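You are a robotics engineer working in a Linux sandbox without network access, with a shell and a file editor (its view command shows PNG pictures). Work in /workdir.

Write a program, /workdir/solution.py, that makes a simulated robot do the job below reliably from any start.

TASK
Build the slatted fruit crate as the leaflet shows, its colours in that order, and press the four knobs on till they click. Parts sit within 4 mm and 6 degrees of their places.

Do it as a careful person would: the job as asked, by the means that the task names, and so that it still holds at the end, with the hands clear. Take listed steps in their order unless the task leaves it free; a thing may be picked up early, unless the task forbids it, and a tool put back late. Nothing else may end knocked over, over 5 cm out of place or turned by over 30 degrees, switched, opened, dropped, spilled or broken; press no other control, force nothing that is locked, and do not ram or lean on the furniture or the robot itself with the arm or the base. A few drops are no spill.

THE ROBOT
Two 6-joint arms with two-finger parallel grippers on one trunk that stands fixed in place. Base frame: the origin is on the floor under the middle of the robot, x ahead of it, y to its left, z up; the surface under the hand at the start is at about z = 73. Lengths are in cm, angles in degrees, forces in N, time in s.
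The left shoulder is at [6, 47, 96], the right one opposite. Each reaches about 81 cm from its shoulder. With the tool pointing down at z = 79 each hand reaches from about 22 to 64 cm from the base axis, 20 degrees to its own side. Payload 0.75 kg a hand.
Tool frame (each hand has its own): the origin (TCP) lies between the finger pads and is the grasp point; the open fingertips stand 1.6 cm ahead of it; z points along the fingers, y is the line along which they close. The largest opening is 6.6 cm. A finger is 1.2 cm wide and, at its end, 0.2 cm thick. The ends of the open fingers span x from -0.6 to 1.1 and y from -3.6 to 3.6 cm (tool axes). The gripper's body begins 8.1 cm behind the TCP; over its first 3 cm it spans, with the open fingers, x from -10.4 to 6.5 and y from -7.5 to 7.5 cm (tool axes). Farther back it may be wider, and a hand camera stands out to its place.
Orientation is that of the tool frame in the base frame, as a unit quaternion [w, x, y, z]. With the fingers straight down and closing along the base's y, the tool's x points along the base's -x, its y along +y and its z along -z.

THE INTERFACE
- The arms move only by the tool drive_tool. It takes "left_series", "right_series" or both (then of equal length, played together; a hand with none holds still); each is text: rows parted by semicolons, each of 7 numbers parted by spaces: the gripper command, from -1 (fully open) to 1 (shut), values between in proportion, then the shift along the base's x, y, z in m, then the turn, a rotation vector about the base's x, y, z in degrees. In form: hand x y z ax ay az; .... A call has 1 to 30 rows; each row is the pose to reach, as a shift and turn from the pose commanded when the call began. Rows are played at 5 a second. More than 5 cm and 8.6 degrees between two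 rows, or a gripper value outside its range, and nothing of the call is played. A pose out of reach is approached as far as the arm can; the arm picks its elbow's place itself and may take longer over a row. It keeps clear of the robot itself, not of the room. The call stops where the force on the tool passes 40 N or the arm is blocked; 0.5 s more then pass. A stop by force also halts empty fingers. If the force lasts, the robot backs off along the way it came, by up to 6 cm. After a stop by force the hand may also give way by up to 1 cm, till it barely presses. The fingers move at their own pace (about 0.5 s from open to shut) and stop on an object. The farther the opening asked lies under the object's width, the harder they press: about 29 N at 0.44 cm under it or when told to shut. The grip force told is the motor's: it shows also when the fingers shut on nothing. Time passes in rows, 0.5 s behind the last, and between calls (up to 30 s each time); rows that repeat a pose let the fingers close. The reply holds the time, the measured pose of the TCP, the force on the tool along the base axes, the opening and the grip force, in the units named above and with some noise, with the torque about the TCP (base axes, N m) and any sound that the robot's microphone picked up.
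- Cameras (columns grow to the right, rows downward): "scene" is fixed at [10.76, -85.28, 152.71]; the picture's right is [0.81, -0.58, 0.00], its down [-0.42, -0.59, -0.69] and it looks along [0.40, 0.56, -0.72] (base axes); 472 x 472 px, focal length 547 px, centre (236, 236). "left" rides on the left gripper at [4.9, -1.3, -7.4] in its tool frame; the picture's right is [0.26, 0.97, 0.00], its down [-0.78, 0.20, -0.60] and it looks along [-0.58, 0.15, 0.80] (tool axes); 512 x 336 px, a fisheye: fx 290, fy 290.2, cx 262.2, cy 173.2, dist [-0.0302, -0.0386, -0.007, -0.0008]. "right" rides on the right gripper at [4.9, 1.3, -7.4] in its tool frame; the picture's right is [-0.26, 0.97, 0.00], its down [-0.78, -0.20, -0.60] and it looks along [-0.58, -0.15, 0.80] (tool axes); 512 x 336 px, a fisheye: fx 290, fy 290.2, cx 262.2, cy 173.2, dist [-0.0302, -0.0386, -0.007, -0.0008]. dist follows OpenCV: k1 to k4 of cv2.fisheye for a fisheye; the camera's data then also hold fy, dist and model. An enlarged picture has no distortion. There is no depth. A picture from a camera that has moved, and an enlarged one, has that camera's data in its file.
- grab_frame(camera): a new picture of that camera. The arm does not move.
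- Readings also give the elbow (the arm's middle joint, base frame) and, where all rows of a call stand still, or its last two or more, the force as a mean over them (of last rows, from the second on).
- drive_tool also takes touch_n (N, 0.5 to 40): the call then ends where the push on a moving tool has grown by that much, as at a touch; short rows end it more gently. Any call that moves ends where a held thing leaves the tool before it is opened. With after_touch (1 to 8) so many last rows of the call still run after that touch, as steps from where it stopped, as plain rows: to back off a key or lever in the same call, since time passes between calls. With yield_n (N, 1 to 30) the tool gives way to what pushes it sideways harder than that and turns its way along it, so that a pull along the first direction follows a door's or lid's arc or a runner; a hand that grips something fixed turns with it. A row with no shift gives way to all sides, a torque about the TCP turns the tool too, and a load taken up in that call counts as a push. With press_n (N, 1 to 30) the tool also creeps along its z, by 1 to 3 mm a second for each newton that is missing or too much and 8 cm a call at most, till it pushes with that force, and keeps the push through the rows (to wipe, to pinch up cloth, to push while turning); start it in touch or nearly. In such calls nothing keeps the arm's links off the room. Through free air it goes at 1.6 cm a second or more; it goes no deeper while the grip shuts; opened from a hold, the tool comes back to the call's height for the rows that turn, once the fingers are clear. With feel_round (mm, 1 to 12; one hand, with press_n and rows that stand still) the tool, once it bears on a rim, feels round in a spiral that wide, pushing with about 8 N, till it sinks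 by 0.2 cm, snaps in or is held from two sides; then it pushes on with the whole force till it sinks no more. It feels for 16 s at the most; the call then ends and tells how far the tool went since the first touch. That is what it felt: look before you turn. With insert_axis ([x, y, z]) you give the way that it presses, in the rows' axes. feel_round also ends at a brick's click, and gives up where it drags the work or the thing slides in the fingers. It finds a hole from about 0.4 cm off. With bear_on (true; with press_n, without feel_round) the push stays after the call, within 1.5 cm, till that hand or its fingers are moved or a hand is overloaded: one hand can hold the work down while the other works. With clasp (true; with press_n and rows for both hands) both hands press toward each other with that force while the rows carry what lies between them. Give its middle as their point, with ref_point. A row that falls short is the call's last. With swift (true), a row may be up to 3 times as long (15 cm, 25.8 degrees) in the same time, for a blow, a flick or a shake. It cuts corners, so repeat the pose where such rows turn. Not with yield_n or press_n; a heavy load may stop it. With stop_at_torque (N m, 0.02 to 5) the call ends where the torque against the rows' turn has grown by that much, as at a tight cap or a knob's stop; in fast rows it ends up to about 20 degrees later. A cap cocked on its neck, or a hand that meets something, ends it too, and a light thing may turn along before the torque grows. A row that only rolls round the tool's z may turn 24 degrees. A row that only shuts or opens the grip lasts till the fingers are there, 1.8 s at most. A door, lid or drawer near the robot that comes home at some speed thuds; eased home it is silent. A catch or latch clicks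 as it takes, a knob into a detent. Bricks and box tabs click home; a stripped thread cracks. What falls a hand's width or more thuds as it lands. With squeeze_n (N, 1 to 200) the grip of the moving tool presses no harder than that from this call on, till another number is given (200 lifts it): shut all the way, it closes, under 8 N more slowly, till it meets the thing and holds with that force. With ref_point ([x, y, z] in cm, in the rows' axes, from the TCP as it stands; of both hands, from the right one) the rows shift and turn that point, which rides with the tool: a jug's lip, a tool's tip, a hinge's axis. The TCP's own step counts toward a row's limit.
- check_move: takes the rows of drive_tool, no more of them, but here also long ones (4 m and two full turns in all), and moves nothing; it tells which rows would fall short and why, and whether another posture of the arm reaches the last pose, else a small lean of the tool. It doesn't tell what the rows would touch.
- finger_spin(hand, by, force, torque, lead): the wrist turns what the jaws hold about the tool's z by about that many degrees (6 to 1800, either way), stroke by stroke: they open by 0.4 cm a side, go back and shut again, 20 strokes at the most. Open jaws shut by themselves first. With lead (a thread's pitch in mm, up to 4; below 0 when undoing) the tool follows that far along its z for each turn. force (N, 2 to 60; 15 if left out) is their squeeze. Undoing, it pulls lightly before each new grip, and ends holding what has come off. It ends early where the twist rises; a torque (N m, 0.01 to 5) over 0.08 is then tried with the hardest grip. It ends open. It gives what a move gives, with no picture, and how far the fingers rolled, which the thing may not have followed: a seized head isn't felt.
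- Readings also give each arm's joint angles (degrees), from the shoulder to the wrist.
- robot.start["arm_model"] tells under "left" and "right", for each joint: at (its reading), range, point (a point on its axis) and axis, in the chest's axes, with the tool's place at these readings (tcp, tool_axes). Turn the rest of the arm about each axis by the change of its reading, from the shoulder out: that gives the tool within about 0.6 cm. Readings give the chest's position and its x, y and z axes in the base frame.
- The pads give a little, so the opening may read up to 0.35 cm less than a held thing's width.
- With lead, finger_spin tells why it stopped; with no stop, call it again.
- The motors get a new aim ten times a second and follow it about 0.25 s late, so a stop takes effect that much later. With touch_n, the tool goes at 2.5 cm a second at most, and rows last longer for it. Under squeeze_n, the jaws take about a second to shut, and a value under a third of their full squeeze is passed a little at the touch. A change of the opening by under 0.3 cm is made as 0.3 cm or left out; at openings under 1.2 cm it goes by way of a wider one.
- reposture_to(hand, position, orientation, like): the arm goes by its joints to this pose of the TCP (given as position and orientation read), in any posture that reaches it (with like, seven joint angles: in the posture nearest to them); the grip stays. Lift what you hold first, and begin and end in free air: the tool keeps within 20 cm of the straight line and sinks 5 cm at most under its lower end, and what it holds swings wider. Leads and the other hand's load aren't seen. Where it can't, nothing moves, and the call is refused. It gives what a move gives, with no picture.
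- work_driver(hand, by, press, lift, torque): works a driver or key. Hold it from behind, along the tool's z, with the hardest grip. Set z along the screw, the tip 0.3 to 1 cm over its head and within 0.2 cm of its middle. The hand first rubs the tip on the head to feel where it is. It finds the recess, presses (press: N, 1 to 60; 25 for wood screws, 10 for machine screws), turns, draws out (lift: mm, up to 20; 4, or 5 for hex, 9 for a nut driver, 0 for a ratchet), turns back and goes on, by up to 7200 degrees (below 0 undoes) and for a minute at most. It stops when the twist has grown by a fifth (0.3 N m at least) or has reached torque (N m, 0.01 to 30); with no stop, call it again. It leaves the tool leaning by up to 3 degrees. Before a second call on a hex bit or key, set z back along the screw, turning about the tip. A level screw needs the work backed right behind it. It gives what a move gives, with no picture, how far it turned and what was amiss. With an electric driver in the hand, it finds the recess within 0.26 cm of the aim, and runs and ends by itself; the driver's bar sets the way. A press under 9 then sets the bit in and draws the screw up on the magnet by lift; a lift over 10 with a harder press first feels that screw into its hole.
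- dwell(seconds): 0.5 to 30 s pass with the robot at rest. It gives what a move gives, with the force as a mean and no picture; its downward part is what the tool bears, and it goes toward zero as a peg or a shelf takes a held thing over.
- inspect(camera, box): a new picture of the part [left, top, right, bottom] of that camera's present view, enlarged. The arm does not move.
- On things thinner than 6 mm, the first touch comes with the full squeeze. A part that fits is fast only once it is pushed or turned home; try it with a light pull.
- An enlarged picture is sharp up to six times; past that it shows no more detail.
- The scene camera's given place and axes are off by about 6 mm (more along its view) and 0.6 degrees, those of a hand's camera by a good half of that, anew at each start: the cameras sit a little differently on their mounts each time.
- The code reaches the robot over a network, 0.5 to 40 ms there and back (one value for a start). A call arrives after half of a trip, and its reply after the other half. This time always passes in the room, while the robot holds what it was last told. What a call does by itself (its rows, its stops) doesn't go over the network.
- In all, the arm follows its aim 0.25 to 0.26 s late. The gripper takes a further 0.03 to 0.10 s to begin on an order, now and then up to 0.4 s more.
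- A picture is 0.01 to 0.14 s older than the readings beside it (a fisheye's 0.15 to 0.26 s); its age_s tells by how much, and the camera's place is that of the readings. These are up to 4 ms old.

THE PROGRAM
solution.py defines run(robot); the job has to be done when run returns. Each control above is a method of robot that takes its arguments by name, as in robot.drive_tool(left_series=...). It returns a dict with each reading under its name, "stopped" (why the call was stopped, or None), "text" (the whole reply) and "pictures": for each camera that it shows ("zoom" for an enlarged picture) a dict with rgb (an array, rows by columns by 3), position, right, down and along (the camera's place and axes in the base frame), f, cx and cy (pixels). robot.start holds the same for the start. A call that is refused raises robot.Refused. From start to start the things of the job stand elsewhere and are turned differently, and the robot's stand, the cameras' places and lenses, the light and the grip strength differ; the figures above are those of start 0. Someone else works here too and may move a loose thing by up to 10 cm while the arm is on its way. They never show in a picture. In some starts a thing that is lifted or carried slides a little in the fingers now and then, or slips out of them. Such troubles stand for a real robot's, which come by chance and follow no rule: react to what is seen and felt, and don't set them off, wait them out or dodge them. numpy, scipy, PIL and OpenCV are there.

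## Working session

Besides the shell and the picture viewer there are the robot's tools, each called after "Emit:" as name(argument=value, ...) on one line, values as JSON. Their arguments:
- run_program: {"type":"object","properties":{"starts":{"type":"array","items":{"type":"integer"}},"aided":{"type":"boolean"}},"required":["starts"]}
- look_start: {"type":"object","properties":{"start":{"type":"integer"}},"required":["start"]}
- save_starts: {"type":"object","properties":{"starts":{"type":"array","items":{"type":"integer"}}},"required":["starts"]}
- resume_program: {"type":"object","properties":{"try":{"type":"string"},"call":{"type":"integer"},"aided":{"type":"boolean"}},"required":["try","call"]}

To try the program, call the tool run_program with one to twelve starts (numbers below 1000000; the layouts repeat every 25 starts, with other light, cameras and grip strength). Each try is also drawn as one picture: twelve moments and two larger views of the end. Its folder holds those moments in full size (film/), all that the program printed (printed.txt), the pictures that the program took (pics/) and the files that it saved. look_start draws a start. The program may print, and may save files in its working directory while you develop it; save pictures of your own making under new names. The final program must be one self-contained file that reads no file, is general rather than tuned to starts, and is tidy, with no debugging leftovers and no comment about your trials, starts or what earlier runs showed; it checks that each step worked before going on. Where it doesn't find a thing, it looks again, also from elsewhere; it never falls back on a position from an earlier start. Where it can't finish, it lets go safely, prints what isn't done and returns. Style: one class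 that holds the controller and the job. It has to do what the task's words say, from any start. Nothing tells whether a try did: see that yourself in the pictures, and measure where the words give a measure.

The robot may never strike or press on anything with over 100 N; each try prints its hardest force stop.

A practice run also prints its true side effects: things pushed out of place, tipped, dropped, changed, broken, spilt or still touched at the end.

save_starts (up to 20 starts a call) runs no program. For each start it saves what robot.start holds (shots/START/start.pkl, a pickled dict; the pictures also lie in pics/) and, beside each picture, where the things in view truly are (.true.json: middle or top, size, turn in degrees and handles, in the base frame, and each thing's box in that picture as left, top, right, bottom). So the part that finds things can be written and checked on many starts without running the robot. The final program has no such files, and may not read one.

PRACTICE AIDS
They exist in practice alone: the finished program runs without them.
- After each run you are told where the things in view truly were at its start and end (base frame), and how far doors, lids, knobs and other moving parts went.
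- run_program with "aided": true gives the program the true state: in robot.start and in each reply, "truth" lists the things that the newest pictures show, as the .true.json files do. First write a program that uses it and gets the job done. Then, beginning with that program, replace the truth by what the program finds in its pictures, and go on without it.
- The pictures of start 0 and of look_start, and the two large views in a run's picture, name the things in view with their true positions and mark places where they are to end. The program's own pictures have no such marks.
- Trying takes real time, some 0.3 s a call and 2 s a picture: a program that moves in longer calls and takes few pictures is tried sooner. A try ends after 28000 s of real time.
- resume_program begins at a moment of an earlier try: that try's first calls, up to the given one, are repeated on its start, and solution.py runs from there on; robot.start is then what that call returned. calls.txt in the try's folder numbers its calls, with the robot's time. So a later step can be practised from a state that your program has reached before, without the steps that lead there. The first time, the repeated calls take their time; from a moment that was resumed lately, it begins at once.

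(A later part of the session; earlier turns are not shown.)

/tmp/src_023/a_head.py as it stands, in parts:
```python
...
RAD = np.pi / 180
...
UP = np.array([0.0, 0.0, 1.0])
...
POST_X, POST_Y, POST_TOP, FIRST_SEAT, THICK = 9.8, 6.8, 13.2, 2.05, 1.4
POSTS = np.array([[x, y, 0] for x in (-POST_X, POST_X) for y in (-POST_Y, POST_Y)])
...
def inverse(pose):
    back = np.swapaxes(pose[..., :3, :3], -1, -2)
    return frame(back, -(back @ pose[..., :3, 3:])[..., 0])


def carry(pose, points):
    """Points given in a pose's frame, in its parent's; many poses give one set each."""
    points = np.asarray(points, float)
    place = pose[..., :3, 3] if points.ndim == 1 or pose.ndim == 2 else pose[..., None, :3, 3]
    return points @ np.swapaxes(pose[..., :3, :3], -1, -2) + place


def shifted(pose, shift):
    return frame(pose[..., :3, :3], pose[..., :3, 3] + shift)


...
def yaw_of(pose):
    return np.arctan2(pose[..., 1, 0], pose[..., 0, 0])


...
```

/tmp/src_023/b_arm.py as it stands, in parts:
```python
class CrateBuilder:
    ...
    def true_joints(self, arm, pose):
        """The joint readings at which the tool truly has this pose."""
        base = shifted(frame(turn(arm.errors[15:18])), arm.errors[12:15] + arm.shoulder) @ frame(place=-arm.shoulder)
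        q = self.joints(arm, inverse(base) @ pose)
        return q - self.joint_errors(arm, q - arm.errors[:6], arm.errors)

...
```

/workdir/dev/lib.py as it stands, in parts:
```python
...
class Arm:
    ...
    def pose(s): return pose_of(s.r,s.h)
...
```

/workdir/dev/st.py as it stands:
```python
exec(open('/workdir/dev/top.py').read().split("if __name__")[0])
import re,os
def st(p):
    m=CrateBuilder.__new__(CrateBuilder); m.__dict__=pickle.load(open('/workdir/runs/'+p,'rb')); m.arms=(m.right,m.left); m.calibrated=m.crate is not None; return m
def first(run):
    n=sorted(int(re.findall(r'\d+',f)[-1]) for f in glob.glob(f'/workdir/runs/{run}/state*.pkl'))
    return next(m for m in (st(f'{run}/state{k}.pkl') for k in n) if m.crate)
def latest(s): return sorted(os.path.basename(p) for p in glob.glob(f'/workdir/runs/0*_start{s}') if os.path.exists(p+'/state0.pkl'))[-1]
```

```bash
cd /workdir && sed -n 60,511p src/d_see.py
```

```text
    def find_holes(view):
        """The sight lines to dark spots in coloured surroundings that have the size of a slat's hole."""
        value = cv2.GaussianBlur(view.rgb.max(2).astype(np.float32), (0, 0), 0.6)
        around = cv2.morphologyEx(value, cv2.MORPH_CLOSE, cv2.getStructuringElement(cv2.MORPH_ELLIPSE, (21, 21)))
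        dark = (around - value) / (around + 10)
        _, label, stats, _ = cv2.connectedComponentsWithStats(np.uint8(dark > 0.42))
        found = []
        for number, (x, y, w, h, area) in enumerate(stats):
            margin = min(x, y, value.shape[1] - x - w, value.shape[0] - y - h)
            if area < max(7, 0.5 * w * h) or max(w, h) > 21 or margin < 4:
                continue
            box = np.s_[y - 3:y + h + 3, x - 3:x + w + 3]
            near = cv2.dilate(np.uint8(label[box] == number), np.ones((3, 3)))
            ring = view.rgb[box][cv2.dilate(near, np.ones((3, 3))) > near].astype(float)
            if np.percentile(ring.min(1) / (ring.max(1) + 1), 70) > 0.75 or np.percentile(ring.max(1), 15) < 50:
                continue
            moments = cv2.moments(np.clip((dark[box] - 0.2) / 0.4, 0, 1) * near)
            spot = np.array([moments["m10"], moments["m01"]]) / moments["m00"] + [x - 3, y - 3]
            place = on_level(view.pose, rays(view, spot), MAT + THICK)
            size = np.pi * abs(np.linalg.det(pixels(view, place + 0.48 * np.eye(3)[:2]) - spot))
            if 0.35 * size < area < 1.9 * size and 15 < place[0] < 80 and -75 < place[1] < 50:
                found.append(spot)
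        return rays(view, np.reshape(found, (-1, 2)))

    @staticmethod
    def find_fingertips(views):
        """The sight lines to the upper corners of the open fingers, which are all that stays dark in every view."""
        brightest = np.max([view.rgb.max(2) for view in views], 0).astype(np.float32)
        dark = cv2.resize(brightest, None, fx=4, fy=4, interpolation=cv2.INTER_CUBIC) < 135
        _, label = cv2.connectedComponents(np.uint8(dark))
        corners = []
        for side in (-1, 1):
            u, v = np.int32(4 * pixels(views[0], carry(views[0].tool, [0.6, side * 3.5, 0.5])))
            spots = np.argwhere(label == label[v, u])[:, ::-1]
            corners.append((spots[(spots @ [-0.6 * side, -0.8]).argmax()] - 1.5) / 4)
        return rays(views[0], np.array(corners))

    def guess_errors(self, arm, views):
        """The offsets of the wrist's joints, roughly, at which an arm's views agree best on where the holes are."""
        offsets = combos([0], [0], [0], *3 * [np.arange(-7.5, 7.6, 1.5) * RAD]).T
        places = [on_level(self.forward(arm, view.q + offsets) @ arm.mount, view.holes, MAT + THICK) for view in views]
        agreement = [np.exp(-pdist(own, "sqeuclidean") / 2).sum() for own in np.concatenate(places, 1)]
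        return np.r_[offsets[np.argmax(agreement)], np.zeros(16)]

    @staticmethod
    def gather(views, poses, marks, gate, apart):
        """Sorts the sight lines to holes by the marks that they pass, adding marks as needed and dropping those
        that few views show. Returns the marks and, for each line kept, its view, its mark and its direction."""
        lines, foreign = [], 0
        for number, (view, pose) in enumerate(zip(views, poses)):
            if apart and view.camera != views[number - 1].camera:
                foreign = len(marks)
            for ray in view.holes:
                off = length(np.cross(carry(inverse(pose), marks), ray))
                off[:foreign] = np.inf
                if off.min(initial=np.inf) > gate:
                    marks, off = np.vstack([marks, on_level(pose, ray, MAT + THICK)]), np.r_[off, 0]
                lines.append((number, off.argmin(), *ray))
        lines = np.reshape(lines, (-1, 5))
        kept = np.bincount(lines[:, 1].astype(int), minlength=len(marks)) >= 3
        if kept.sum() < 8:
            raise Setback("the cameras do not agree on the holes")
        lines = lines[kept[lines[:, 1].astype(int)]]
        return marks[kept], lines[:, 0].astype(int), (np.cumsum(kept) - 1)[lines[:, 1].astype(int)], lines[:, 2:]

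    def calibrate(self, views):
        """Adjusts both arms' errors, the cameras' mounts and the holes' places till all views agree on the holes."""
        groups = [[view for view in views if view.camera == camera] for camera in ("right", "left", "scene")]
        views, arms = sum(groups, []), self.arms
        for view in views:
            view.holes = self.find_holes(view)
        usual = np.r_[np.array([1, 1, 1, 2, 2, 2]) * RAD, [0.4] * 3, [0.6 * RAD] * 3, [0.5] * 3, [0.2 * RAD] * 3,
                      np.array([0.15, 0.15, 0.6, 0.6]) * RAD]
        usual = np.r_[usual, usual, [0.8] * 3, [0.7 * RAD] * 3]
        readings = [np.array([view.q for view in group]) for group in groups[:2]]
        fixed = np.array([view.given for view in groups[2]])
        tips = np.array([self.find_fingertips(group) for group in groups[:2]])

        def cameras(errors):
            hands = [self.true_tool(arm, q, own) @ arm.mount @ step_frame(own[6:12])
                     for arm, q, own in zip(arms, readings, (errors[:22], errors[22:44]))]
            return np.concatenate(hands + [fixed[0] @ step_frame(errors[44:]) @ inverse(fixed[0]) @ fixed])

        def misfit(unknown):
            errors, places = unknown[:50] * usual, unknown[50:].reshape(-1, 3)
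            pose = cameras(errors)[seen_in]
            way = unit(np.einsum("nji,nj->ni", pose[:, :3, :3], places[mark] - pose[:, :3, 3]))
            level = (places[:, 2:] - np.median(places[:, 2])) * 3
            corners = [unit(carry(inverse(arm.mount @ step_frame(errors[first:first + 6])), TIP_CORNERS))
                       for arm, first in zip(arms, (6, 28))]
            return np.r_[tamed((way - sight) * sharpness, scale), 0.5 * scale * unknown[:50], tamed(level, 0.3),
                         tamed(60 * (corners - tips), scale)]

        found = np.r_[self.guess_errors(arms[0], groups[0]), self.guess_errors(arms[1], groups[1]), np.zeros(6)] / usual
        poses, marks = cameras(found * usual), np.zeros((0, 3))
        for stage, (gate, scale) in enumerate(((1.8, 3), (2.0, 2), (1.5, 1), (0.7, 0.5), (0.35, 0.3))):
            marks, seen_in, mark, sight = self.gather(views, poses, marks if stage > 2 else marks[:0], gate, stage == 0)
            sharpness = np.array([min(view.focal[0], 900) for view in views])[seen_in, None]
            result = least_squares(misfit, np.r_[found, marks.ravel()], max_nfev=25, ftol=1e-4)
            found, marks = result.x[:50], result.x[50:].reshape(-1, 3)
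            poses = cameras(found * usual)
        misses = length(result.fun[:3 * len(mark)].reshape(-1, 3))
        good = [mark[(misses < 0.5) & [views[k].arm is arm for k in seen_in]] for arm in (*arms, None)]
        if min(len(good[0]), len(good[1])) < 20 or len(set(good[1]) & {*good[0], *good[2]}) < 3:
            raise Setback("the arms' views do not agree on the holes")
        errors = found * usual
        lift = MAT + THICK - np.median(marks[:, 2])
        errors[[14, 36]] += lift
        self.right.errors, self.left.errors = errors[:22], errors[22:44]
        self.scene_error = shifted(poses[-1], lift * UP) @ inverse(fixed[-1])
        for view in views:
            self.locate(view)

    # Fitting shapes to pictures

    def things(self):
        return self.parts + ([self.crate] if self.crate else [])

    def solids(self, without, place):
        """The planes of the other things' pieces round a place, with the colour of each piece."""
        things = [thing for thing in self.things() if thing is not without and length(thing.pose[:3, 3] - place) < 35]
        planes = [SHAPES[thing.kind].planes @ inverse(thing.pose) for thing in things]
        colours = [thing.colour for thing, own in zip(things, planes) for _ in own]
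        return np.concatenate(planes + [np.zeros((0, 6, 4))]), np.array(colours, str)

    def edge_shifts(self, part, pose, view, reach, others, noise):
        """Seeks the part's visible edges within reach of where the pose puts them."""
        shape, eye = SHAPES[part.kind], view.pose[:3, 3]
        place, along, one, other, outside = np.swapaxes(shape.edges @ pose[:3, :3].T, 0, 1)
        place = place + pose[:3, 3]
        sight = unit(place - eye)
        facing = np.stack([(one * sight).sum(1), (other * sight).sum(1)])
        outline = (facing[0] < 0) != (facing[1] < 0)
        crease = (facing.max(0) < -0.15) & ((one * other).sum(1) < 0.6)
        across = unit(np.cross(along, sight))
        across *= np.sign((across * outside).sum(1))[:, None]
        wall = np.where(other.any(1), 0, np.where((outside * sight).sum(1) < 0, 1, -1))
        usable = np.flatnonzero((outline | crease) & (length(np.cross(along, sight)) > 0.2))
        place, across, outline, wall = place[usable], across[usable], outline[usable], wall[usable]
        solids = np.concatenate([shape.planes @ inverse(pose), others[0], view.masks])
        alike = np.r_[np.ones(len(shape.planes), bool), others[1] == part.colour, np.zeros(len(view.masks), bool)]
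        beside = across * np.maximum(0.12, 3 * length(place - eye) / view.focal[0])[:, None]
        outer, inner = entry(solids, eye, np.array([place + 0.12 * across, place - beside]))
        outer[np.arange(len(usable)), shape.owners[usable]] = np.inf
        blends = alike[outer.argmin(1)] & np.isfinite(outer.min(1)) & outline & (wall < 1)
        usable = (outer.min(1) > 0.98) & alike[inner.argmin(1)] & ~blends
        place, across, outline, wall = place[usable], across[usable], outline[usable], wall[usable, None]
        if not len(place):
            return None
        scale = length(pixels(view, place + 0.01 * across) - pixels(view, place)) / 0.01 + 1e-6
        step = np.maximum(0.7 / scale, reach / 9)
        probes = place[:, None] + np.arange(-12, 13)[:, None] * (across * step[:, None])[:, None]
        colours, within = self.colours(view, probes)
        inner = likeness(colours[:, :20], part.colour, 0.5 * (part.colour != "wood"))
        outer = likeness(colours[:, 5:], part.colour)
        if part.kind == "knob":
            inner = np.maximum.accumulate(inner, 1)
        inner, outer = (inner[:, 1:] + inner[:, :-1]) / 2, (outer[:, 1:] + outer[:, :-1]) / 2
        brightness = colours[:, 6:19].max((1, 2))
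        slope = length(colours[:, 4:23] - colours[:, 2:21]) * np.clip(120 / (brightness[:, None] + 1), 1, 2.5)
        darker = colours[:, 4:23].sum(2) < colours[:, 2:21].sum(2)
        contrast = np.where(outline[:, None], 1 - 0.85 * outer, outer)
        contrast = inner * np.where(wall, np.maximum(darker, contrast * (wall < 0)), contrast)
        score = slope * contrast * np.exp(-(np.arange(-9, 10) * step[:, None] / (reach + 1 / scale[:, None])) ** 2)
        rows, best = np.arange(len(place)), np.clip(score.argmax(1), 1, 17)
        around = np.stack([slope[rows, best + k] for k in (-1, 0, 1)])
        bend = np.minimum(around[0] - 2 * around[1] + around[2], -1e-3)
        shift = (best - 9 + np.clip(0.5 * (around[0] - around[2]) / bend, -1, 1)) * step
        strength = np.clip((score[rows, best] - 4) / 16, 0, 1)
        keep = within[:, 8:17].all(1) & within[rows, best + 1] & within[rows, best + 5]
        keep &= ~gripper_black(colours[:, 7:12]).all(1) & (brightness > 40)
        return Record(place=place[keep], across=across[keep], shift=shift[keep], scale=scale[keep],
                      spread=np.hypot(0.5 / scale[keep], noise), strength=strength[keep], outline=outline[keep])

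    def fit(self, part, views, pose, doubt, reaches, noise=0.03):
        """Moves a part's shape onto its edges in the views, starting from a pose with this doubt (cm, then degrees;
        along, across and up). Returns the pose, the share of its outline that agrees, and how much of it is in view."""
        members = [(part, np.eye(4), noise + 0.03 * (part.kind == "knob"))]
        if part is self.crate:
            members += [(other, other.seat, noise + 0.05) for other in self.parts if other.state == "built"]
        others, prior = [self.solids(member, pose[:3, 3]) for member, _, _ in members], pose
        level = np.kron(np.eye(2), about(0, roll_of(pose)))
        stiffness = level.T / (np.array(doubt) * [1, 1, 1, RAD, RAD, RAD]) ** 2 @ level
        for reach in reaches:
            found = [self.edge_shifts(member, pose @ seat, view, reach, around, play)
                     for (member, seat, play), around in zip(members, others) for view in views]
            found = [edges for edges in found if edges and len(edges.place)]
            if not found:
                return prior, 0.0, 0
            place, across, shift, scale, spread, strength, outline = (
                np.concatenate([getattr(edges, name) for edges in found])
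                for name in ("place", "across", "shift", "scale", "spread", "strength", "outline"))
            share = np.concatenate([np.full(len(edges.place), min(1, 30 / len(edges.place))) for edges in found])
            normal, lever = across @ pose[:3, :3], carry(inverse(pose), place)
            rows, step = np.c_[normal, np.cross(lever, normal)], np.zeros(6)
            drift = step_of(inverse(prior) @ pose)
            for blur in (reach / 2, reach / 4, reach / 8, reach / 8):
                off = (rows @ step - shift) / np.hypot(spread, blur)
                weight = strength * share / spread ** 2 / (1 + off ** 2) ** 2
                step = np.linalg.solve(rows.T * weight @ rows + stiffness, rows.T * weight @ shift - stiffness @ drift)
            pose = pose @ step_frame(step)
        agrees = strength * np.exp(-((rows @ step - shift) / (2 * spread)) ** 2)
        weights = outline * np.minimum(scale, 25) * unit(normal[:, :2]).T ** 2
        return pose, float(np.prod((weights @ agrees + 5) / (weights.sum(1) + 20)) ** 0.5), int(outline.sum())

    def red_outline(self, view, place):
        """The outline of the knob-sized red patch nearest to a place, if there is one, and the pixels of a cm there."""
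        scale = view.focal[0] / length(place - view.pose[:3, 3])
        red = likeness(view.rgb * self.balance[view.camera], "red") > 0.4
        _, label, stats, middles = cv2.connectedComponentsWithStats(np.uint8(red))
        off = np.where(abs(stats[:, 4] / scale ** 2 - 5.5) < 4, length(middles - pixels(view, place)) / scale, np.inf)
        if off.min() > 6:
            return None, scale
        return cv2.convexHull(np.int32(np.argwhere(label == off.argmin())[:, ::-1]))[:, 0], scale

    @staticmethod
    def judge_knob(view, outline, scale, poses):
        """How well each pose of a knob explains its outline and, where that faces the camera, the rim of its bore."""
        ways = about(2, np.arange(24) * np.pi / 12)[:, :2, 0]
        misfit = (outline @ ways.T).max(0) - (pixels(view, carry(poses, SHAPES["knob"].corners)) @ ways.T).max(1)
        shift = misfit @ ways / 12
        misfit = (misfit - shift @ ways.T - misfit.mean(1, keepdims=True)) / scale
        shade = cv2.GaussianBlur(np.log(view.rgb[..., 0] + np.float32(10)), (0, 0), 0.02 * scale)
        inside = depth_in(cv2.fillConvexPoly(np.zeros(shade.shape, np.uint8), outline, 1)) > 0.1 * CELL * scale
        edges = cv2.dilate(np.hypot(*np.gradient(shade)) * inside, np.ones(2 * (int(0.14 * scale) + 1,))) * scale
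        rim = pixels(view, carry(poses, lathe([(0.5, -1.12)]))) + shift[:, None]
        bore = np.percentile(cv2.remap(edges, np.float32(rim), None, cv2.INTER_LINEAR), 30, axis=1)
        facing = np.clip((poses[:, :3, 2] @ unit(poses[0, :3, 3] - view.pose[:3, 3]) - 0.2) / 0.3, 0, 1)
        return 0.5 * facing * np.clip(np.log(bore / 1.5 + 1e-3), -1.5, 1.5) - np.log1p((misfit / 0.03) ** 2).mean(1)

    def orient(self, knob, views):
        """Finds a knob's pose from close views: upright, or rolled about a level x axis, if need be onto its top."""
        spin, roll = combos(range(0, 360, 8), range(0, 181, 7))
        poses = frame(about(2, spin * RAD) @ about(0, roll * RAD), knob.pose[:3, 3])
        seen = [(view, *self.red_outline(view, knob.pose[:3, 3])) for view in views]
        seen = [sighting for sighting in seen if sighting[1] is not None]
        if not seen:
            return False
        best = (sum(self.judge_knob(*sighting, poses) for sighting in seen) - 0.5 * (abs(roll - 50) < 25)).argmax()
        roll = 0 if roll[best] < 55 else 180 if roll[best] > 160 else roll[best]
        rotation = about(2, spin[best] * RAD) @ about(0, roll * RAD)
        level = self.ground(knob.pose[:3, 3]) - (SHAPES["knob"].corners @ rotation[2]).min()
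        rows, values = [0.3 * UP], [0.3 * level]
        for view, outline, _ in seen:
            across = np.cross(np.eye(3), view.pose[:3, :3] @ rays(view, (outline.min(0) + outline.max(0)) / 2))
            rows += list(across)
            values += list(across @ view.pose[:3, 3])
        knob.pose = frame(rotation, np.linalg.lstsq(np.array(rows), np.array(values), rcond=None)[0])
        return True

    # The map of the table

    def top_view(self, views):
        """For each colour, the share of the views that show it in each cell just over the mat."""
        points = np.dstack([GRID, np.full(GRID.shape[:2], MAT + 0.25)])
        total = np.full(GRID.shape[:2], 1e-3, np.float32)
        shares = {name: 0 * total for name in list(HUES) + ["white"]}
        for view in views:
            colours, within = self.colours(view, points)
            way = points[within] - view.pose[:3, 3]
            colours = colours[within]
            weight = np.minimum(view.focal[0] / length(way), 10) * unit(way)[:, 2] ** 2
            weight *= ~gripper_black(colours)
            weight *= entry(view.masks, view.pose[:3, 3], points[within]).min(1, initial=9) > 1
            total[within] += weight
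            for name in HUES:
                shares[name][within] += weight * likeness(colours, name)
            shares["white"][within] += weight * (colours.min(1) > 0.86 * colours.max(1))
        return {name: share / total for name, share in shares.items()}

    @staticmethod
    def footprint(centre, yaw, half, cells=GRID):
        local = (cells - centre) @ about(2, yaw)[:2, :2]
        return np.clip((half - abs(local)) / CELL + 0.5, 0, 1).prod(-1).astype(np.float32)

    def match(self, share, half, yaws, rim=1.0):
        """For each cell, how well a rectangle there covers a share map while its rim does not, and at which yaw."""
        span = np.arange(-int((length(half) + rim) / CELL) - 1, int((length(half) + rim) / CELL) + 2) * CELL
        cells, scores = np.stack(np.meshgrid(span, span, indexing="ij"), -1), []
        for yaw in yaws:
            body, wider = (self.footprint(0, yaw, size, cells) for size in (half, half + rim))
            kernel = body / body.sum() - 0.5 * (wider - body) / (wider - body).sum()
            scores.append(cv2.filter2D(share, -1, kernel, borderType=cv2.BORDER_CONSTANT))
        return np.max(scores, 0), yaws[np.argmax(scores, 0)]

    def cover(self, thing, margin, pose=None):
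        """The cells under a thing and within the margin round it."""
        pose = thing.pose if pose is None else pose
        flat = carry(pose, SHAPES[thing.kind].corners)[:, :2] @ about(2, yaw_of(pose))[:2, :2]
        centre = about(2, yaw_of(pose))[:2, :2] @ (flat.min(0) + flat.max(0)) / 2
        return self.footprint(centre, yaw_of(pose), np.ptp(flat, axis=0) / 2 + margin) > 0.5

    def ground(self, places, margin=0.0):
        on_mat = (abs((places[..., :2] - self.mat[:2, 3]) @ self.mat[:2, :2]) < MAT_HALF + margin).all(-1)
        return np.where(on_mat, MAT, TABLE)

    def map_furniture(self, shares):
        scores, yaws = self.match(shares["white"] - shares["table"], MAT_HALF, np.arange(-12, 12.1, 0.5) * RAD, 3)
        centre, yaw = GRID.reshape(-1, 2)[scores.argmax()], yaws.flat[scores.argmax()]
        if scores.max() < 0.4:
            raise Setback("the mat is not in view")
        self.mat = frame(about(2, yaw), [*centre, MAT])
        top = np.maximum(shares["table"], self.footprint(centre, yaw, MAT_HALF + 0.5))
        self.table = cv2.morphologyEx(np.uint8(top > 0.5), cv2.MORPH_OPEN, np.ones((3, 3)))

    def map_floor(self):
        """The heights of table, mat and robot stand. What hides the table behind the mat is the leaning leaflet."""
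        floor = np.where(GRID[..., 0] < 18.5, 84, self.ground(GRID, 0.9))
        local = (GRID - self.mat[:2, 3]) @ self.mat[:2, :2]
        hidden = (self.table == 0) & (local[..., 0] > MAT_HALF[0]) & (abs(local[..., 1]) < MAT_HALF[1])
        for thing in self.things():
            hidden &= ~self.cover(thing, 1.5)
        hidden = cv2.morphologyEx(np.uint8(hidden), cv2.MORPH_OPEN, np.ones((9, 9)))
        count, label, stats, _ = cv2.connectedComponentsWithStats(hidden)
        if count > 1:
            outline = cv2.convexHull(GRID[label == 1 + stats[1:, 4].argmax()].astype(np.float32))[:, 0]
            sides = np.roll(outline, -1, 0) - outline
            facing = (abs(unit(sides)[:, 1]) > 0.8) & (outline[:, 0] + sides[:, 0] / 2 < outline[:, 0].mean())
            front = sides[(length(sides) * facing).argmax()]
            axes = about(2, wrap(np.arctan2(-front[0], front[1]), np.pi))[:2, :2]
            flat, cells = outline @ axes, GRID @ axes
            abreast = (cells[..., 1] > flat[:, 1].min() - 1.5) & (cells[..., 1] < flat[:, 1].max() + 1.5)
            floor = np.maximum(floor, TABLE + abreast * np.minimum(1.8 * (cells[..., 0] - flat[:, 0].min()), 27))
        self.floor = floor.astype(np.float32)
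        top = cv2.morphologyEx(self.table, cv2.MORPH_OPEN, np.ones((9, 9)))
        _, label, stats, _ = cv2.connectedComponentsWithStats(top)
        low, high = np.percentile(GRID[label == 1 + stats[1:, 4].argmax()], [0.5, 99.5], axis=0)
        self.table = ((GRID > low + 1.5) & (GRID < high - 1.5)).all(-1)

    def recognise(self, part, centre, yaw, views):
        """Tries the ways in which a part can lie at this place and keeps the one that fits best."""
        flat = frame(about(2, yaw), [*centre, self.ground(centre)])
        if part.kind == "crate":
            guesses = [(flat, (1, 1, 0.1, 0.5, 0.5, 5))]
        elif part.kind == "knob":
            guesses = [(shifted(flat, 1.1 * UP), (1, 1, 0.2, 1, 1, 1))]
        else:
            ways = [(0, 0, 0.7), (30, 0, 0.9), (-30, 0, 0.9), (90, 0, 1.1)] if part.kind != "handle" else [
                (0, 0, 0.7)] + [(side * 97, side * off, 1.2) for side in (-1, 1) for off in (0, 1.7, 3.2)]
            guesses = [(flat @ frame(about(0, roll * RAD), [0, off, rise]), (1, 1, 0.5, 10, 3, 5))
                       for roll, off, rise in ways]
            if np.ptp(self.ground(carry(flat, SHAPES[part.kind].corners))) == 0:
                guesses.insert(0, (guesses[0][0], (1, 1, 0.03, 0.3, 0.2, 5)))
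        views = sorted(views, key=lambda view: -self.worth(view, flat[:3, 3]))[:10]
        part.quality = -1
        for guess, doubt in guesses:
            pose, quality, _ = self.fit(part, views, guess, doubt, (1.0, 0.6, 0.4, 0.25, 0.25), 0.05)
            if quality > part.quality + 0.06:
                part.pose, part.quality = pose, quality
            if part.quality > 0.82 and not lying(part.pose):
                break

    def set_pose(self, thing, pose):
        """Notes where a thing is; what sits on the crate's posts goes along with it."""
        thing.pose = pose
        for part in self.parts if thing is self.crate else []:
            if part.state in ON_POSTS:
                part.pose = pose @ part.seat

    def relocate(self, part, views, doubt, guesses=(), least=0.35):
        """Corrects the pose of a part that is where it was or at one of the guesses; tells whether it is there."""
        best, found = 0.0, part.pose
        views = sorted(views, key=lambda view: -self.worth(view, part.pose[:3, 3]))[:10]
        for guess in (part.pose, *guesses):
            self.set_pose(part, guess)
            pose, quality, count = self.fit(part, views, guess, doubt, (0.9, 0.6, 0.35, 0.2, 0.15))
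            if count >= 6 and quality > max(least, best + 0.08):
                found, best = pose, quality
            if best > 0.72:
                break
        self.set_pose(part, found)
        return best > 0

    def worth(self, view, place):
        """How large a view shows a place; zero where it does not show it."""
        eye = view.pose[:3, 3]
        shown = self.colours(view, place[None, None])[1].all() and entry(view.masks, eye, place).min(initial=9) > 1
        return shown * view.focal[0] / length(place - eye)

    def detect(self, kind, colour, count, share, views):
        """The best so many things of a kind and colour on the table."""
        half = np.ptp(SHAPES[kind].corners, axis=0)[:2] / 2 - 0.2 * (kind == "knob")
        scores, yaws = self.match(share, half, np.arange(0, 1 if kind == "knob" else 180, 3) * RAD)
        scores[~self.reachable_cells()] = 0
        found = []
        for _ in range(count + 7):
            if scores.max() < 0.25 or sum(part.quality > 0.5 for part in found) >= count:
                break
            centre, yaw = GRID.reshape(-1, 2)[scores.argmax()], yaws.flat[scores.argmax()]
            part = Record(kind=kind, colour=colour, state="loose")
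            self.recognise(part, centre, yaw, views)
            scores[length(GRID - centre) < 2] = 0
            if part.quality > 0.5:
                scores[self.cover(part, 0.7)] = 0
            found.append(part)
        kept = []
        for part in sorted(found, key=lambda part: -part.quality):
            own = self.cover(part, -0.3)
            overlap = max(((own & self.cover(other, -0.3)).sum() for other in kept), default=0)
            if part.quality > 0.27 and overlap <= 0.3 * own.sum():
                kept.append(part)
        return kept[:count]

    def reachable_cells(self):
        return np.min([length(GRID - arm.shoulder[:2]) for arm in self.arms], 0) < 82

    def map_crate(self, shares, views):
        """Finds the crate where it was last seen, or else anywhere on the table."""
        if self.crate and self.relocate(self.crate, views, (0.5, 0.5, 0.1, 0.3, 0.3, 3), least=0.6):
            return
        crates = self.detect("crate", "wood", 1, shares["wood"], views)
        self.crate = self.crate or next(iter(crates), None)
        ways = [crate.pose @ frame(about(2, way)) for crate in crates for way in (0, np.pi)]
        if not (self.crate and self.relocate(self.crate, views, (1, 1, 0.1, 0.5, 0.5, 5), ways)):
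            raise Setback("the crate is not in view")

    def map_top(self, views):
        """Checks that the topmost parts on the posts are still there, and still down."""
        top = max((part.seat[2, 3] for part in self.parts), default=0)
        for part in [part for part in self.parts if part.seat[2, 3] > top - 0.5]:
            if not self.relocate(part, views, SEAT_DOUBT, self.perches(part)[1:], 0.4):
                self.parts = [other for other in self.parts if other is not part]
            elif self.miss(part.pose, part.kind, part.seat)[:, 2].max() > 0.7:
                part.state = "threaded"
            else:
                part.pose = self.crate.pose @ part.seat

    def map_seats(self, views):
        """Finds parts that are on the posts although they were not seen to get there."""
        step = next((step for step in STEPS if self.free_seats(step)), None)
        for seat in self.free_seats(step) if step else []:
            place = self.crate.pose @ seat
            part = Record(kind=step.kind, colour=step.colour, pose=place, state="threaded", seat=seat)
            if self.relocate(part, views, SEAT_DOUBT, self.perches(part)[1:], 0.6):
                miss = self.miss(part.pose, part.kind, seat)
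                if miss[:, 2].min() > -0.5 and length(miss[:, :2]).max() < 0.4:
                    self.parts.append(part)

    def perches(self, part):
        """The poses of a part at all heights of its posts."""
        rises = np.arange(0, POST_TOP + 1 - part.seat[2, 3], 0.7)
        return shifted(self.crate.pose @ part.seat, np.outer(rises, UP))

    def map_parts(self, shares, views):
        """Finds all parts that are not built in."""
        needed, free = 2 * LEAFLET + 4 * [("knob", "red")], ~self.cover(self.crate, 0.3)
        known = [(part.kind, part.colour) for part in self.parts]
        for kind, colour in dict.fromkeys(needed):
            count = needed.count((kind, colour)) - known.count((kind, colour))
            if count:
                self.parts += self.detect(kind, colour, count, shares[colour] * free, views)
```

```bash
cd /workdir && for x in "54 841" "46 289" "46 1000" "30 152" "30 701" "30 822" "30 1019" "30 1137" "30 1599"; do set -- $x; echo "=== $1 $2"; n=$(grep -n "^\[$2\] SETBACK" runs/023_start$1/log.txt | cut -d: -f1); head -$n runs/023_start$1/log.txt | grep "\] pick" | tail -1 | cut -c1-120;  sed -n "$((n-7)),$((n+4))p" runs/023_start$1/log.txt | grep "grip\|lead\|fit" | cut -c1-110; done; grep -h "survey" runs/023_start30/log.txt | grep -v SETB | head -3
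```

```text
=== 54 841
[825 t920] pick right long yellow [50.59 -2.15 74.58] roll -3 z [ 0.    0.34 -0.94] off -7.0 cost 1.0
   grip 0 2.16 6.3
   grip 0 2.09 31.5
     lead z 79.90 err [-0.19 -0.13 -1.08] [-0.86  1.06  0.31] F [-1.1 -0.3 -6.4]
   fit#117 long held q 0.87 n 112 d [ 0.13  0.14  0.11 -0.44 -0.24  0.6 ]
[841] SETBACK the right arm stopped in row 5 (right hand): the held thing left the tool; the commanded pose is
   grip 0 0.0 23.5
   grip 2.6 2.59 0.1
   grip 3.6 3.6 0.1
=== 46 289
[274 t338] pick right short wood [ 32.38 -35.3   74.6 ] roll -0 z [ 0.  0. -1.] off -3.5 cost 1.5
   grip 0 2.16 6.2
   grip 0 2.08 31.9
     lead z 79.66 err [-0.19 -0.14 -0.15] [ 0.12  0.25 -0.1 ] F [-1.4 -1.5 -7.5]
   fit#13 short held q 0.89 n 93 d [ 0.07  0.06  0.06 -0.02 -0.03 -0.16]
[289] SETBACK the right arm stopped in row 6 (right hand): the held thing left the tool; the commanded pose is
   grip 0 0.0 24.4
   grip 2.6 2.6 0.1
   grip 3.6 3.59 0.0
=== 46 1000
[985 t1127] pick right long pink [35.85  7.56 74.62] roll 0 z [ 0.  0. -1.] off -6.5 cost 0.6
   grip 0 2.16 6.2
   grip 0 2.08 31.7
     lead z 79.65 err [-0.   -0.09 -0.87] [-0.79  0.58  0.  ] F [ 0.5  0.4 -6.2]
   fit#116 long held q 0.92 n 88 d [-0.06  0.03  0.08  0.19 -0.39 -0.3 ]
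[1000] SETBACK the right arm stopped in row 4 (right hand): the held thing left the tool; the commanded pose i
   grip 0 0.0 24.9
   grip 2.6 2.6 0.1
   grip 3.6 3.59 0.0
=== 30 152
[138 t185] pick right short wood [ 42.45 -38.59  74.62] roll -0 z [ 0.  0. -1.] off -2.6 cost 3.2
     lead z 76.14 err [-0.24 -0.05 -0.08] [-0.1   0.3   0.11] F [-5.8 -1.5  5.1]
     lead z 75.84 err [-0.17 -0.   -0.05] [-0.02  0.18 -0.02] F [-7.  -1.9  5.2]
     lead z 75.74 err [-0.06  0.05 -0.  ] [ 0.1   0.18 -0.14] F [-9.5 -2.2  8.8]
   grip 0 2.18 6.7
   grip 0 2.08 30.2
[152] SETBACK the right arm stopped in row 4 (right hand): the held thing left the tool; the commanded pose is
   grip 0 0.0 25.1
   grip 2.6 2.59 0.0
   grip 3.6 3.58 0.1
=== 30 701
[686 t818] pick right short wood [ 59.61 -30.46  74.55] roll -2 z [ 0.  0. -1.] off -3.5 cost 0.4
   grip 0 2.18 5.8
   grip 0 2.08 31.1
     lead z 79.72 err [-0.33 -0.03 -1.07] [-0.35  1.33  0.13] F [-2.7 -0.1 -6.7]
   fit#77 short held q 0.94 n 90 d [-0.23  0.01  0.12  0.12 -0.34 -0.28]
[701] SETBACK the right arm stopped in row 5 (right hand): the held thing left the tool; the commanded pose is
   grip 0 0.0 23.4
   grip 2.6 2.59 0.1
   grip 3.6 3.58 0.1
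=== 30 822
[806 t990] pick right short wood [ 59.66 -33.11  74.59] roll 0 z [ 0.  0. -1.] off -3.5 cost 0.4
   grip 0 2.14 7.3
   grip 0 2.08 31.2
     lead z 79.79 err [-0.32 -0.09 -1.13] [-0.4   1.62  0.14] F [-2.8 -1.1 -7. ]
   fit#79 short held q 0.92 n 90 d [-0.09  0.01  0.17  0.18  0.02 -0.26]
[822] SETBACK the right arm stopped in row 6 (right hand): the held thing left the tool; the commanded pose is
   grip 0 0.0 23.9
   grip 2.6 2.59 0.1
   grip 3.6 3.58 0.1
=== 30 1019
[1004 t1256] pick right short wood [ 54.83 -59.08  73.73] roll -0 z [ 0.  0. -1.] off -3.5 cost 0.4
   grip 0 2.18 5.5
   grip 0 2.08 30.5
     lead z 78.91 err [-0.25  0.09 -0.74] [ 0.22  0.86 -0.22] F [-2.9  0.5 -6.9]
   fit#89 short held q 0.89 n 90 d [ 0.01  0.01  0.25  0.41 -0.97 -0.18]
[1019] SETBACK the right arm stopped in row 5 (right hand): the held thing left the tool; the commanded pose i
   grip 0 0.0 22.9
   grip 2.6 2.59 0.1
   grip 3.6 3.58 0.1
=== 30 1137
[1124 t1422] pick right short wood [ 62.12 -62.    73.71] roll -0 z [ 0.  0. -1.] off -3.5 cost 0.4
     lead z 75.34 err [-0.13  0.05  0.02] [-0.06 -0.03 -0.18] F [-4.7  1.8  3.3]
     lead z 75.04 err [-0.24  0.14 -0.05] [0.49 0.12 0.14] F [-9.7  2.5  3. ]
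     lead z 74.94 err [-0.11  0.   -0.05] [ 0.35  0.45 -0.04] F [-19.5   5.1   6.3]
   grip 0 2.14 6.6
   grip 0 2.08 29.4
[1137] SETBACK the right arm stopped in row 4 (right hand): the held thing left the tool; the commanded pose i
   grip 0 0.0 24.8
   grip 2.6 2.59 0.0
   grip 3.6 3.58 0.0
=== 30 1599
[1584 t1988] pick right short wood [ 48.97 -59.74  73.72] roll -0 z [ 0.  0. -1.] off 3.5 cost 0.5
   grip 0 2.18 4.0
   grip 0 2.08 29.0
     lead z 78.87 err [-0.16  0.09 -0.69] [0.44 0.77 0.14] F [-1.8  0.6 -5.7]
   fit#144 short held q 0.77 n 40 d [ 0.47  0.   -1.8   2.11 12.6  -0.31]
[1599] SETBACK the right arm stopped in row 1 (right hand): the held thing left the tool; the commanded pose i
   grip 0 0.0 25.1
   grip 2.6 2.59 0.0
   grip 3.6 3.58 0.1
[138 t185] survey 18 mat [ 51.33 -10.67] crate [ 62.96 -12.34] minq 0.74 built 0
[256 t345] survey 18 mat [ 51.33 -10.67] crate [ 62.96 -12.33] minq 0.73 built 0
[806 t990] survey 18 mat [ 51.33 -10.67] crate [ 43.72 -27.31] minq 0.72 built 4
```

```bash
cd /workdir && for x in "54 253" "54 1193" "36 187" "46 520" "30 1360"; do set -- $x; echo "=== $1 $2"; n=$(grep -n "^\[$2\] SETBACK" runs/023_start$1/log.txt | cut -d: -f1); head -$n runs/023_start$1/log.txt | grep "\] pick" | tail -1 | cut -c1-120;  sed -n "$((n-12)),$((n-1))p" runs/023_start$1/log.txt | cut -c1-130;  tail -n +$n runs/023_start$1/log.txt | grep "\] pick\|survey" | head -2 | cut -c1-120; done
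```

```text
=== 54 253
[229 t274] pick right short wood [ 61.81 -25.38  74.61] roll -0 z [ 0.  0. -1.] off -5.0 cost 5.9
     lead z 77.55 err [ 0.3  -0.1   0.17] [ 0.43  0.13 -0.15] F [ 1.5 -0.6  7.4]
     lead z 77.42 err [ 0.18 -0.05  0.15] [ 0.12 -0.24 -0.24] F [3.3 1.7 7.5]
     lead z 77.27 err [0.03 0.04 0.03] [ 0.01 -0.31 -0.25] F [ 0.4 -3.7  6.5]
     lead z 75.85 err [-0.01  0.07  0.47] [-0.01  0.1  -0.09] F [-4.4 -5.7 17.7]
   sink -> 0.57
   grip 3.5 3.49 0.0
     lead z 81.84 err [-0.37 -0.52 -1.45] [-1.13  1.45  0.15] F [-1.3 -0.6 -6.2]
   fit#18 short loose q 0.27 n 89 d [ 0.05 -0.63 -0.    0.03 -0.01 -2.94]
   fit#19 short loose q 0.11 n 97 d [ 0.18 -0.21  0.01  0.06 -0.01  0.78]
   fit#20 short loose q 0.12 n 92 d [-0.42 -0.27  0.01 -0.11 -0.03  0.72]
   fit#21 short loose q 0.13 n 91 d [ 0.43 -0.24  0.01  0.08 -0.    1.45]
   fit#22 short loose q 0.11 n 93 d [-0.44 -0.31  0.   -0.03 -0.01  0.44]
[355 t439] survey 18 mat [52.67 -8.67] crate [ 56.19 -10.66] minq 0.74 built 0
[355 t439] pick right short wood [ 43.76 -25.38  74.61] roll 0 z [ 0.21  0.   -0.98] off 0.1 cost 3.4
=== 54 1193
[1175 t1354] pick right short wood [ 49.01 -11.08  74.6 ] roll -1 z [ 0.  0. -1.] off -3.5 cost 0.4
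     lead z 75.89 err [-0.04 -0.04 -0.01] [-0.01 -0.26  0.08] F [-3.1 -4.1  2.7]
     lead z 75.79 err [-0.11 -0.08 -0.  ] [-0.23 -0.03  0.08] F [-12.3 -10.9   4.6]
   sink -> -0.00
   grip 0 2.16 6.8
   grip 0 2.09 30.6
     lead z 79.81 err [-0.13 -0.2  -1.08] [-0.86  0.84  0.23] F [-1.5 -0.9 -6.5]
   fit#159 short held q 0.93 n 94 d [ 0.08  0.12  0.02 -0.71 -0.99  0.43]
[1189 t1368] thread [-9.8   0.    8.35]
     lead z 94.05 err [0.55 0.42 1.68] [ 1.39 -0.65  0.06] F [11.3  2.5  1.3]
     lead z 92.35 err [-0.01 -0.11  0.14] [ 0.17 -0.57  0.01] F [2.  0.1 4.5]
   fit#160 short held q 0.92 n 86 d [-0.    0.13  0.04 -0.3   0.23  0.31]
   fit#161 crate loose q 0.21 n 234 d [ 0.   -0.17  0.01  0.05  0.11  7.47]
[1302 t1519] survey 18 mat [52.67 -8.67] crate [ 46.17 -28.98] minq 0.73 built 9
[1302 t1519] pick right short wood [ 49.1  -10.92  74.6 ] roll 0 z [ 0.17 -0.   -0.98] off -3.8 cost 0.7
=== 36 187
[183 t225] pick right knob red [ 30.03 -21.35  75.02] roll 0 z [ 0.  0. -1.] off 0.0 cost 2.9
     lead z 75.00 err [ 0.13  0.   -0.04] [-0.12 -0.56  0.18] F [-10.    3.4   5. ]
   sink -> 0.06
   grip 3.5 3.48 0.1
     lead z 80.46 err [-0.03 -0.04 -0.37] [-0.06  0.51 -0.49] F [-3.7  0.7 -6.2]
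   fit#5 short loose q 0.93 n 65 d [ 0.15  0.16 -0.01  0.17  0.09  0.39]
[183 t225] pick right knob red [ 30.03 -21.35  75.02] roll 0 z [ 0.  0. -1.] off 0.0 cost 2.9
     lead z 81.47 err [ 0.43 -0.28  0.78] [1.09 0.49 0.4 ] F [4.1 2.3 4.6]
   fit#6 knob loose q 0.54 n 2 d [-0.1   0.07  0.01  0.    0.   -0.  ]
   fit#7 knob loose q 0.54 n 2 d [ 0.67  0.   -0.01  0.    0.   -0.  ]
   fit#8 knob loose q 0.54 n 2 d [-0.88  0.12  0.02  0.    0.    0.  ]
   fit#9 knob loose q 0.04 n 9 d [0. 0. 0. 0. 0. 0.]
   fit#10 knob loose q 0.03 n 14 d [0. 0. 0. 0. 0. 0.]
[289 t369] survey 18 mat [ 47.33 -14.33] crate [ 52.03 -14.55] minq 0.74 built 0
[289 t369] pick right knob red [ 38.99 -26.81  74.99] roll 0 z [ 0.  0. -1.] off 0.0 cost 2.8
=== 46 520
[516 t633] pick right long blue [ 52.09 -11.06  74.6 ] roll -0 z [ 0.  0. -1.] off -6.5 cost 0.8
   sink -> 0.20
   grip 3.5 3.48 0.1
     lead z 81.43 err [-0.17  0.14 -1.71] [ 1.12  1.13 -0.03] F [ 0.6 -0.7 -5.5]
   fit#39 long loose q 0.94 n 60 d [-0.08 -0.07  0.   -0.05  0.03 -0.41]
[516 t633] pick right long blue [ 52.09 -11.06  74.6 ] roll -0 z [ 0.  0. -1.] off -6.5 cost 0.8
     lead z 108.00 err [ 0.69 -0.71  3.3 ] [-0.22  3.5  -0.48] F [ 7.7 -3.5  5.9]
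     lead z 81.25 err [-0.21 -0.3  -1.46] [-0.82  1.42 -0.13] F [-16.5 -10.6   2.5]
   fit#40 long loose q 0.04 n 121 d [-0.13 -0.05 -0.    0.   -0.    0.1 ]
   fit#41 long loose q 0.04 n 117 d [ 0.19 -0.04  0.    0.    0.    0.19]
   fit#42 long loose q 0.03 n 125 d [-0.09 -0.05 -0.   -0.   -0.    0.11]
   fit#43 long loose q 0.02 n 97 d [-0.   -0.04  0.   -0.    0.   -0.17]
   fit#44 long loose q 0.02 n 126 d [-0.25 -0.04 -0.01  0.   -0.01  0.26]
[618 t781] survey 18 mat [ 42.33 -13.33] crate [ 37.45 -20.17] minq 0.58 built 2
[618 t781] pick right long blue [ 52.49 -18.38  74.6 ] roll 0 z [ 0.  0. -1.] off -6.5 cost 0.8
=== 30 1360
[1356 t1714] pick left long yellow [54.61 15.67 74.61] roll 0 z [-0.   -0.21 -0.98] off 0.7 cost -0.5
   miss [ 0.    0.   -0.01 -0.04  0.01  0.07]
   seat [-0.01  0.07]
[1356 t1714] settle long yellow 
   miss [ 0.    0.   -0.01 -0.04  0.01  0.07]
[1356 t1714] pick left long yellow [54.61 15.67 74.61] roll 0 z [-0.   -0.21 -0.98] off 0.7 cost -0.5
     lead z 108.00 err [0.19 0.34 0.37] [-1.13  0.1   0.39] F [ 1.9 -1.  -6.2]
     lead z 81.26 err [-0.41  0.08 -0.97] [ 1.21  1.26 -0.5 ] F [-15.6   9.1   1.7]
   fit#107 long loose q 0.09 n 71 d [ 0.01 -1.24 -0.01  0.12  0.    0.4 ]
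   fit#108 long loose q 0.12 n 72 d [ 0.   -1.29 -0.01  0.12 -0.   -0.59]
   fit#109 long loose q 0.06 n 76 d [ 0.   -0.96 -0.01  0.09  0.01  3.58]
   fit#110 long loose q 0.12 n 68 d [-0.   -1.28  0.01  0.12 -0.02 -0.65]
   fit#111 long loose q 0.09 n 77 d [ 0.01 -1.22  0.02  0.12  0.01  0.52]
[1462 t1868] survey 18 mat [ 51.33 -10.67] crate [ 43.57 -27.38] minq 0.71 built 7
[1462 t1868] pick left long yellow [55.85 10.58 74.61] roll -0 z [-0.   -0.21 -0.98] off 8.5 cost 0.3
```

```bash
cd /workdir && ls runs/023_start37/*.pkl | head -30 | xargs -n1 basename | tr '\n' ' '; export OMP_NUM_THREADS=1; cat > /tmp/c37.py <<'EOF'
exec(open('/workdir/dev/st.py').read())
m=st(sys.argv[1]); 
print('crate',m.crate.pose[:3,3],yaw_of(m.crate.pose)/RAD); posts=carry(m.crate.pose,POSTS+POST_TOP*UP); print(posts)
for t in m.botched:
    print('tool',t[:3,3],'x',t[:3,0],'y',t[:3,1],'z',t[:3,2])
    for h in (float(sys.argv[2]),0):
        T=shifted(t,h*UP); print(h,'post tops in tool',carry(inverse(T),posts).round(1).tolist())
    print(m.true_joints(m.right,t)/RAD)
EOF
python /tmp/c37.py 023_start37/state143.pkl 2.95; sed -n "/143\] SETBACK/,\$p" runs/023_start37/log.txt | grep -v "^  " | head -12 | cut -c1-140
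```

```text
fits.pkl last.pkl state0.pkl state1086.pkl state1181.pkl state1253.pkl state136.pkl state143.pkl state1492.pkl state245.pkl state373.pkl state456.pkl state834.pkl state912.pkl state988.pkl studies.pkl views195.pkl views559.pkl views669.pkl views88.pkl crate [ 51.59 -24.67  73.98] 170.5118823856517
[[ 62.35 -19.54  87.18]
 [ 60.11 -32.95  87.22]
 [ 43.02 -16.31  87.14]
 [ 40.78 -29.72  87.18]]
tool [ 35.39 -25.15  75.94] x [-0.02 -1.    0.  ] y [-1.    0.02  0.  ] z [-0. -0. -1.]
2.95 post tops in tool [[-6.1, -26.8, -8.4], [7.3, -24.9, -8.3], [-9.0, -7.4, -8.3], [4.5, -5.5, -8.3]]
0 post tops in tool [[-6.1, -26.8, -11.3], [7.4, -24.9, -11.3], [-8.9, -7.4, -11.3], [4.5, -5.5, -11.2]]
[ 35.02  26.72 117.02   3.63  38.15 -51.53]
[143] SETBACK the fingers missed the red knob part pick<move<place_crate<work<build<main<run<<module><_run_code<_run_modu
[143 t194] recover
[207 t284] study [39.31 -9.28 75.01] [0. 0. 1.] True
[220 t303] study [ 27.94 -27.41  74.18] [0. 0. 1.] True
[233 t320] study [ 35.51 -25.65  74.99] [0. 0. 1.] True
[245 t332] study [ 65.08 -11.92  75.04] [0. 0. 1.] True
[245 t332] survey 18 mat [ 47.67 -21.67] crate [ 53.1  -19.78] minq 0.68 built 0
[245 t332] pick right knob red [ 35.51 -25.65  74.99] roll 0 z [ 0.  0. -1.] off 0.0 cost 4.1
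[261 t349] put [ 50.77 -54.94  75.94] [ 0. -0. -1.]
[280 t374] study [ 50.49 -54.67  75.05] [0. 0. 1.] True
[280 t374] pull [ 53.1  -19.78] [ 45.  -24.5] 171 -179 [-1.95 -6.8   2.67] [-0.34  0.   -0.94]
[302 t396] pick right knob red [ 27.94 -27.41  74.18] roll 0 z [ 0.  0. -1.] off 0.0 cost 3.2
```

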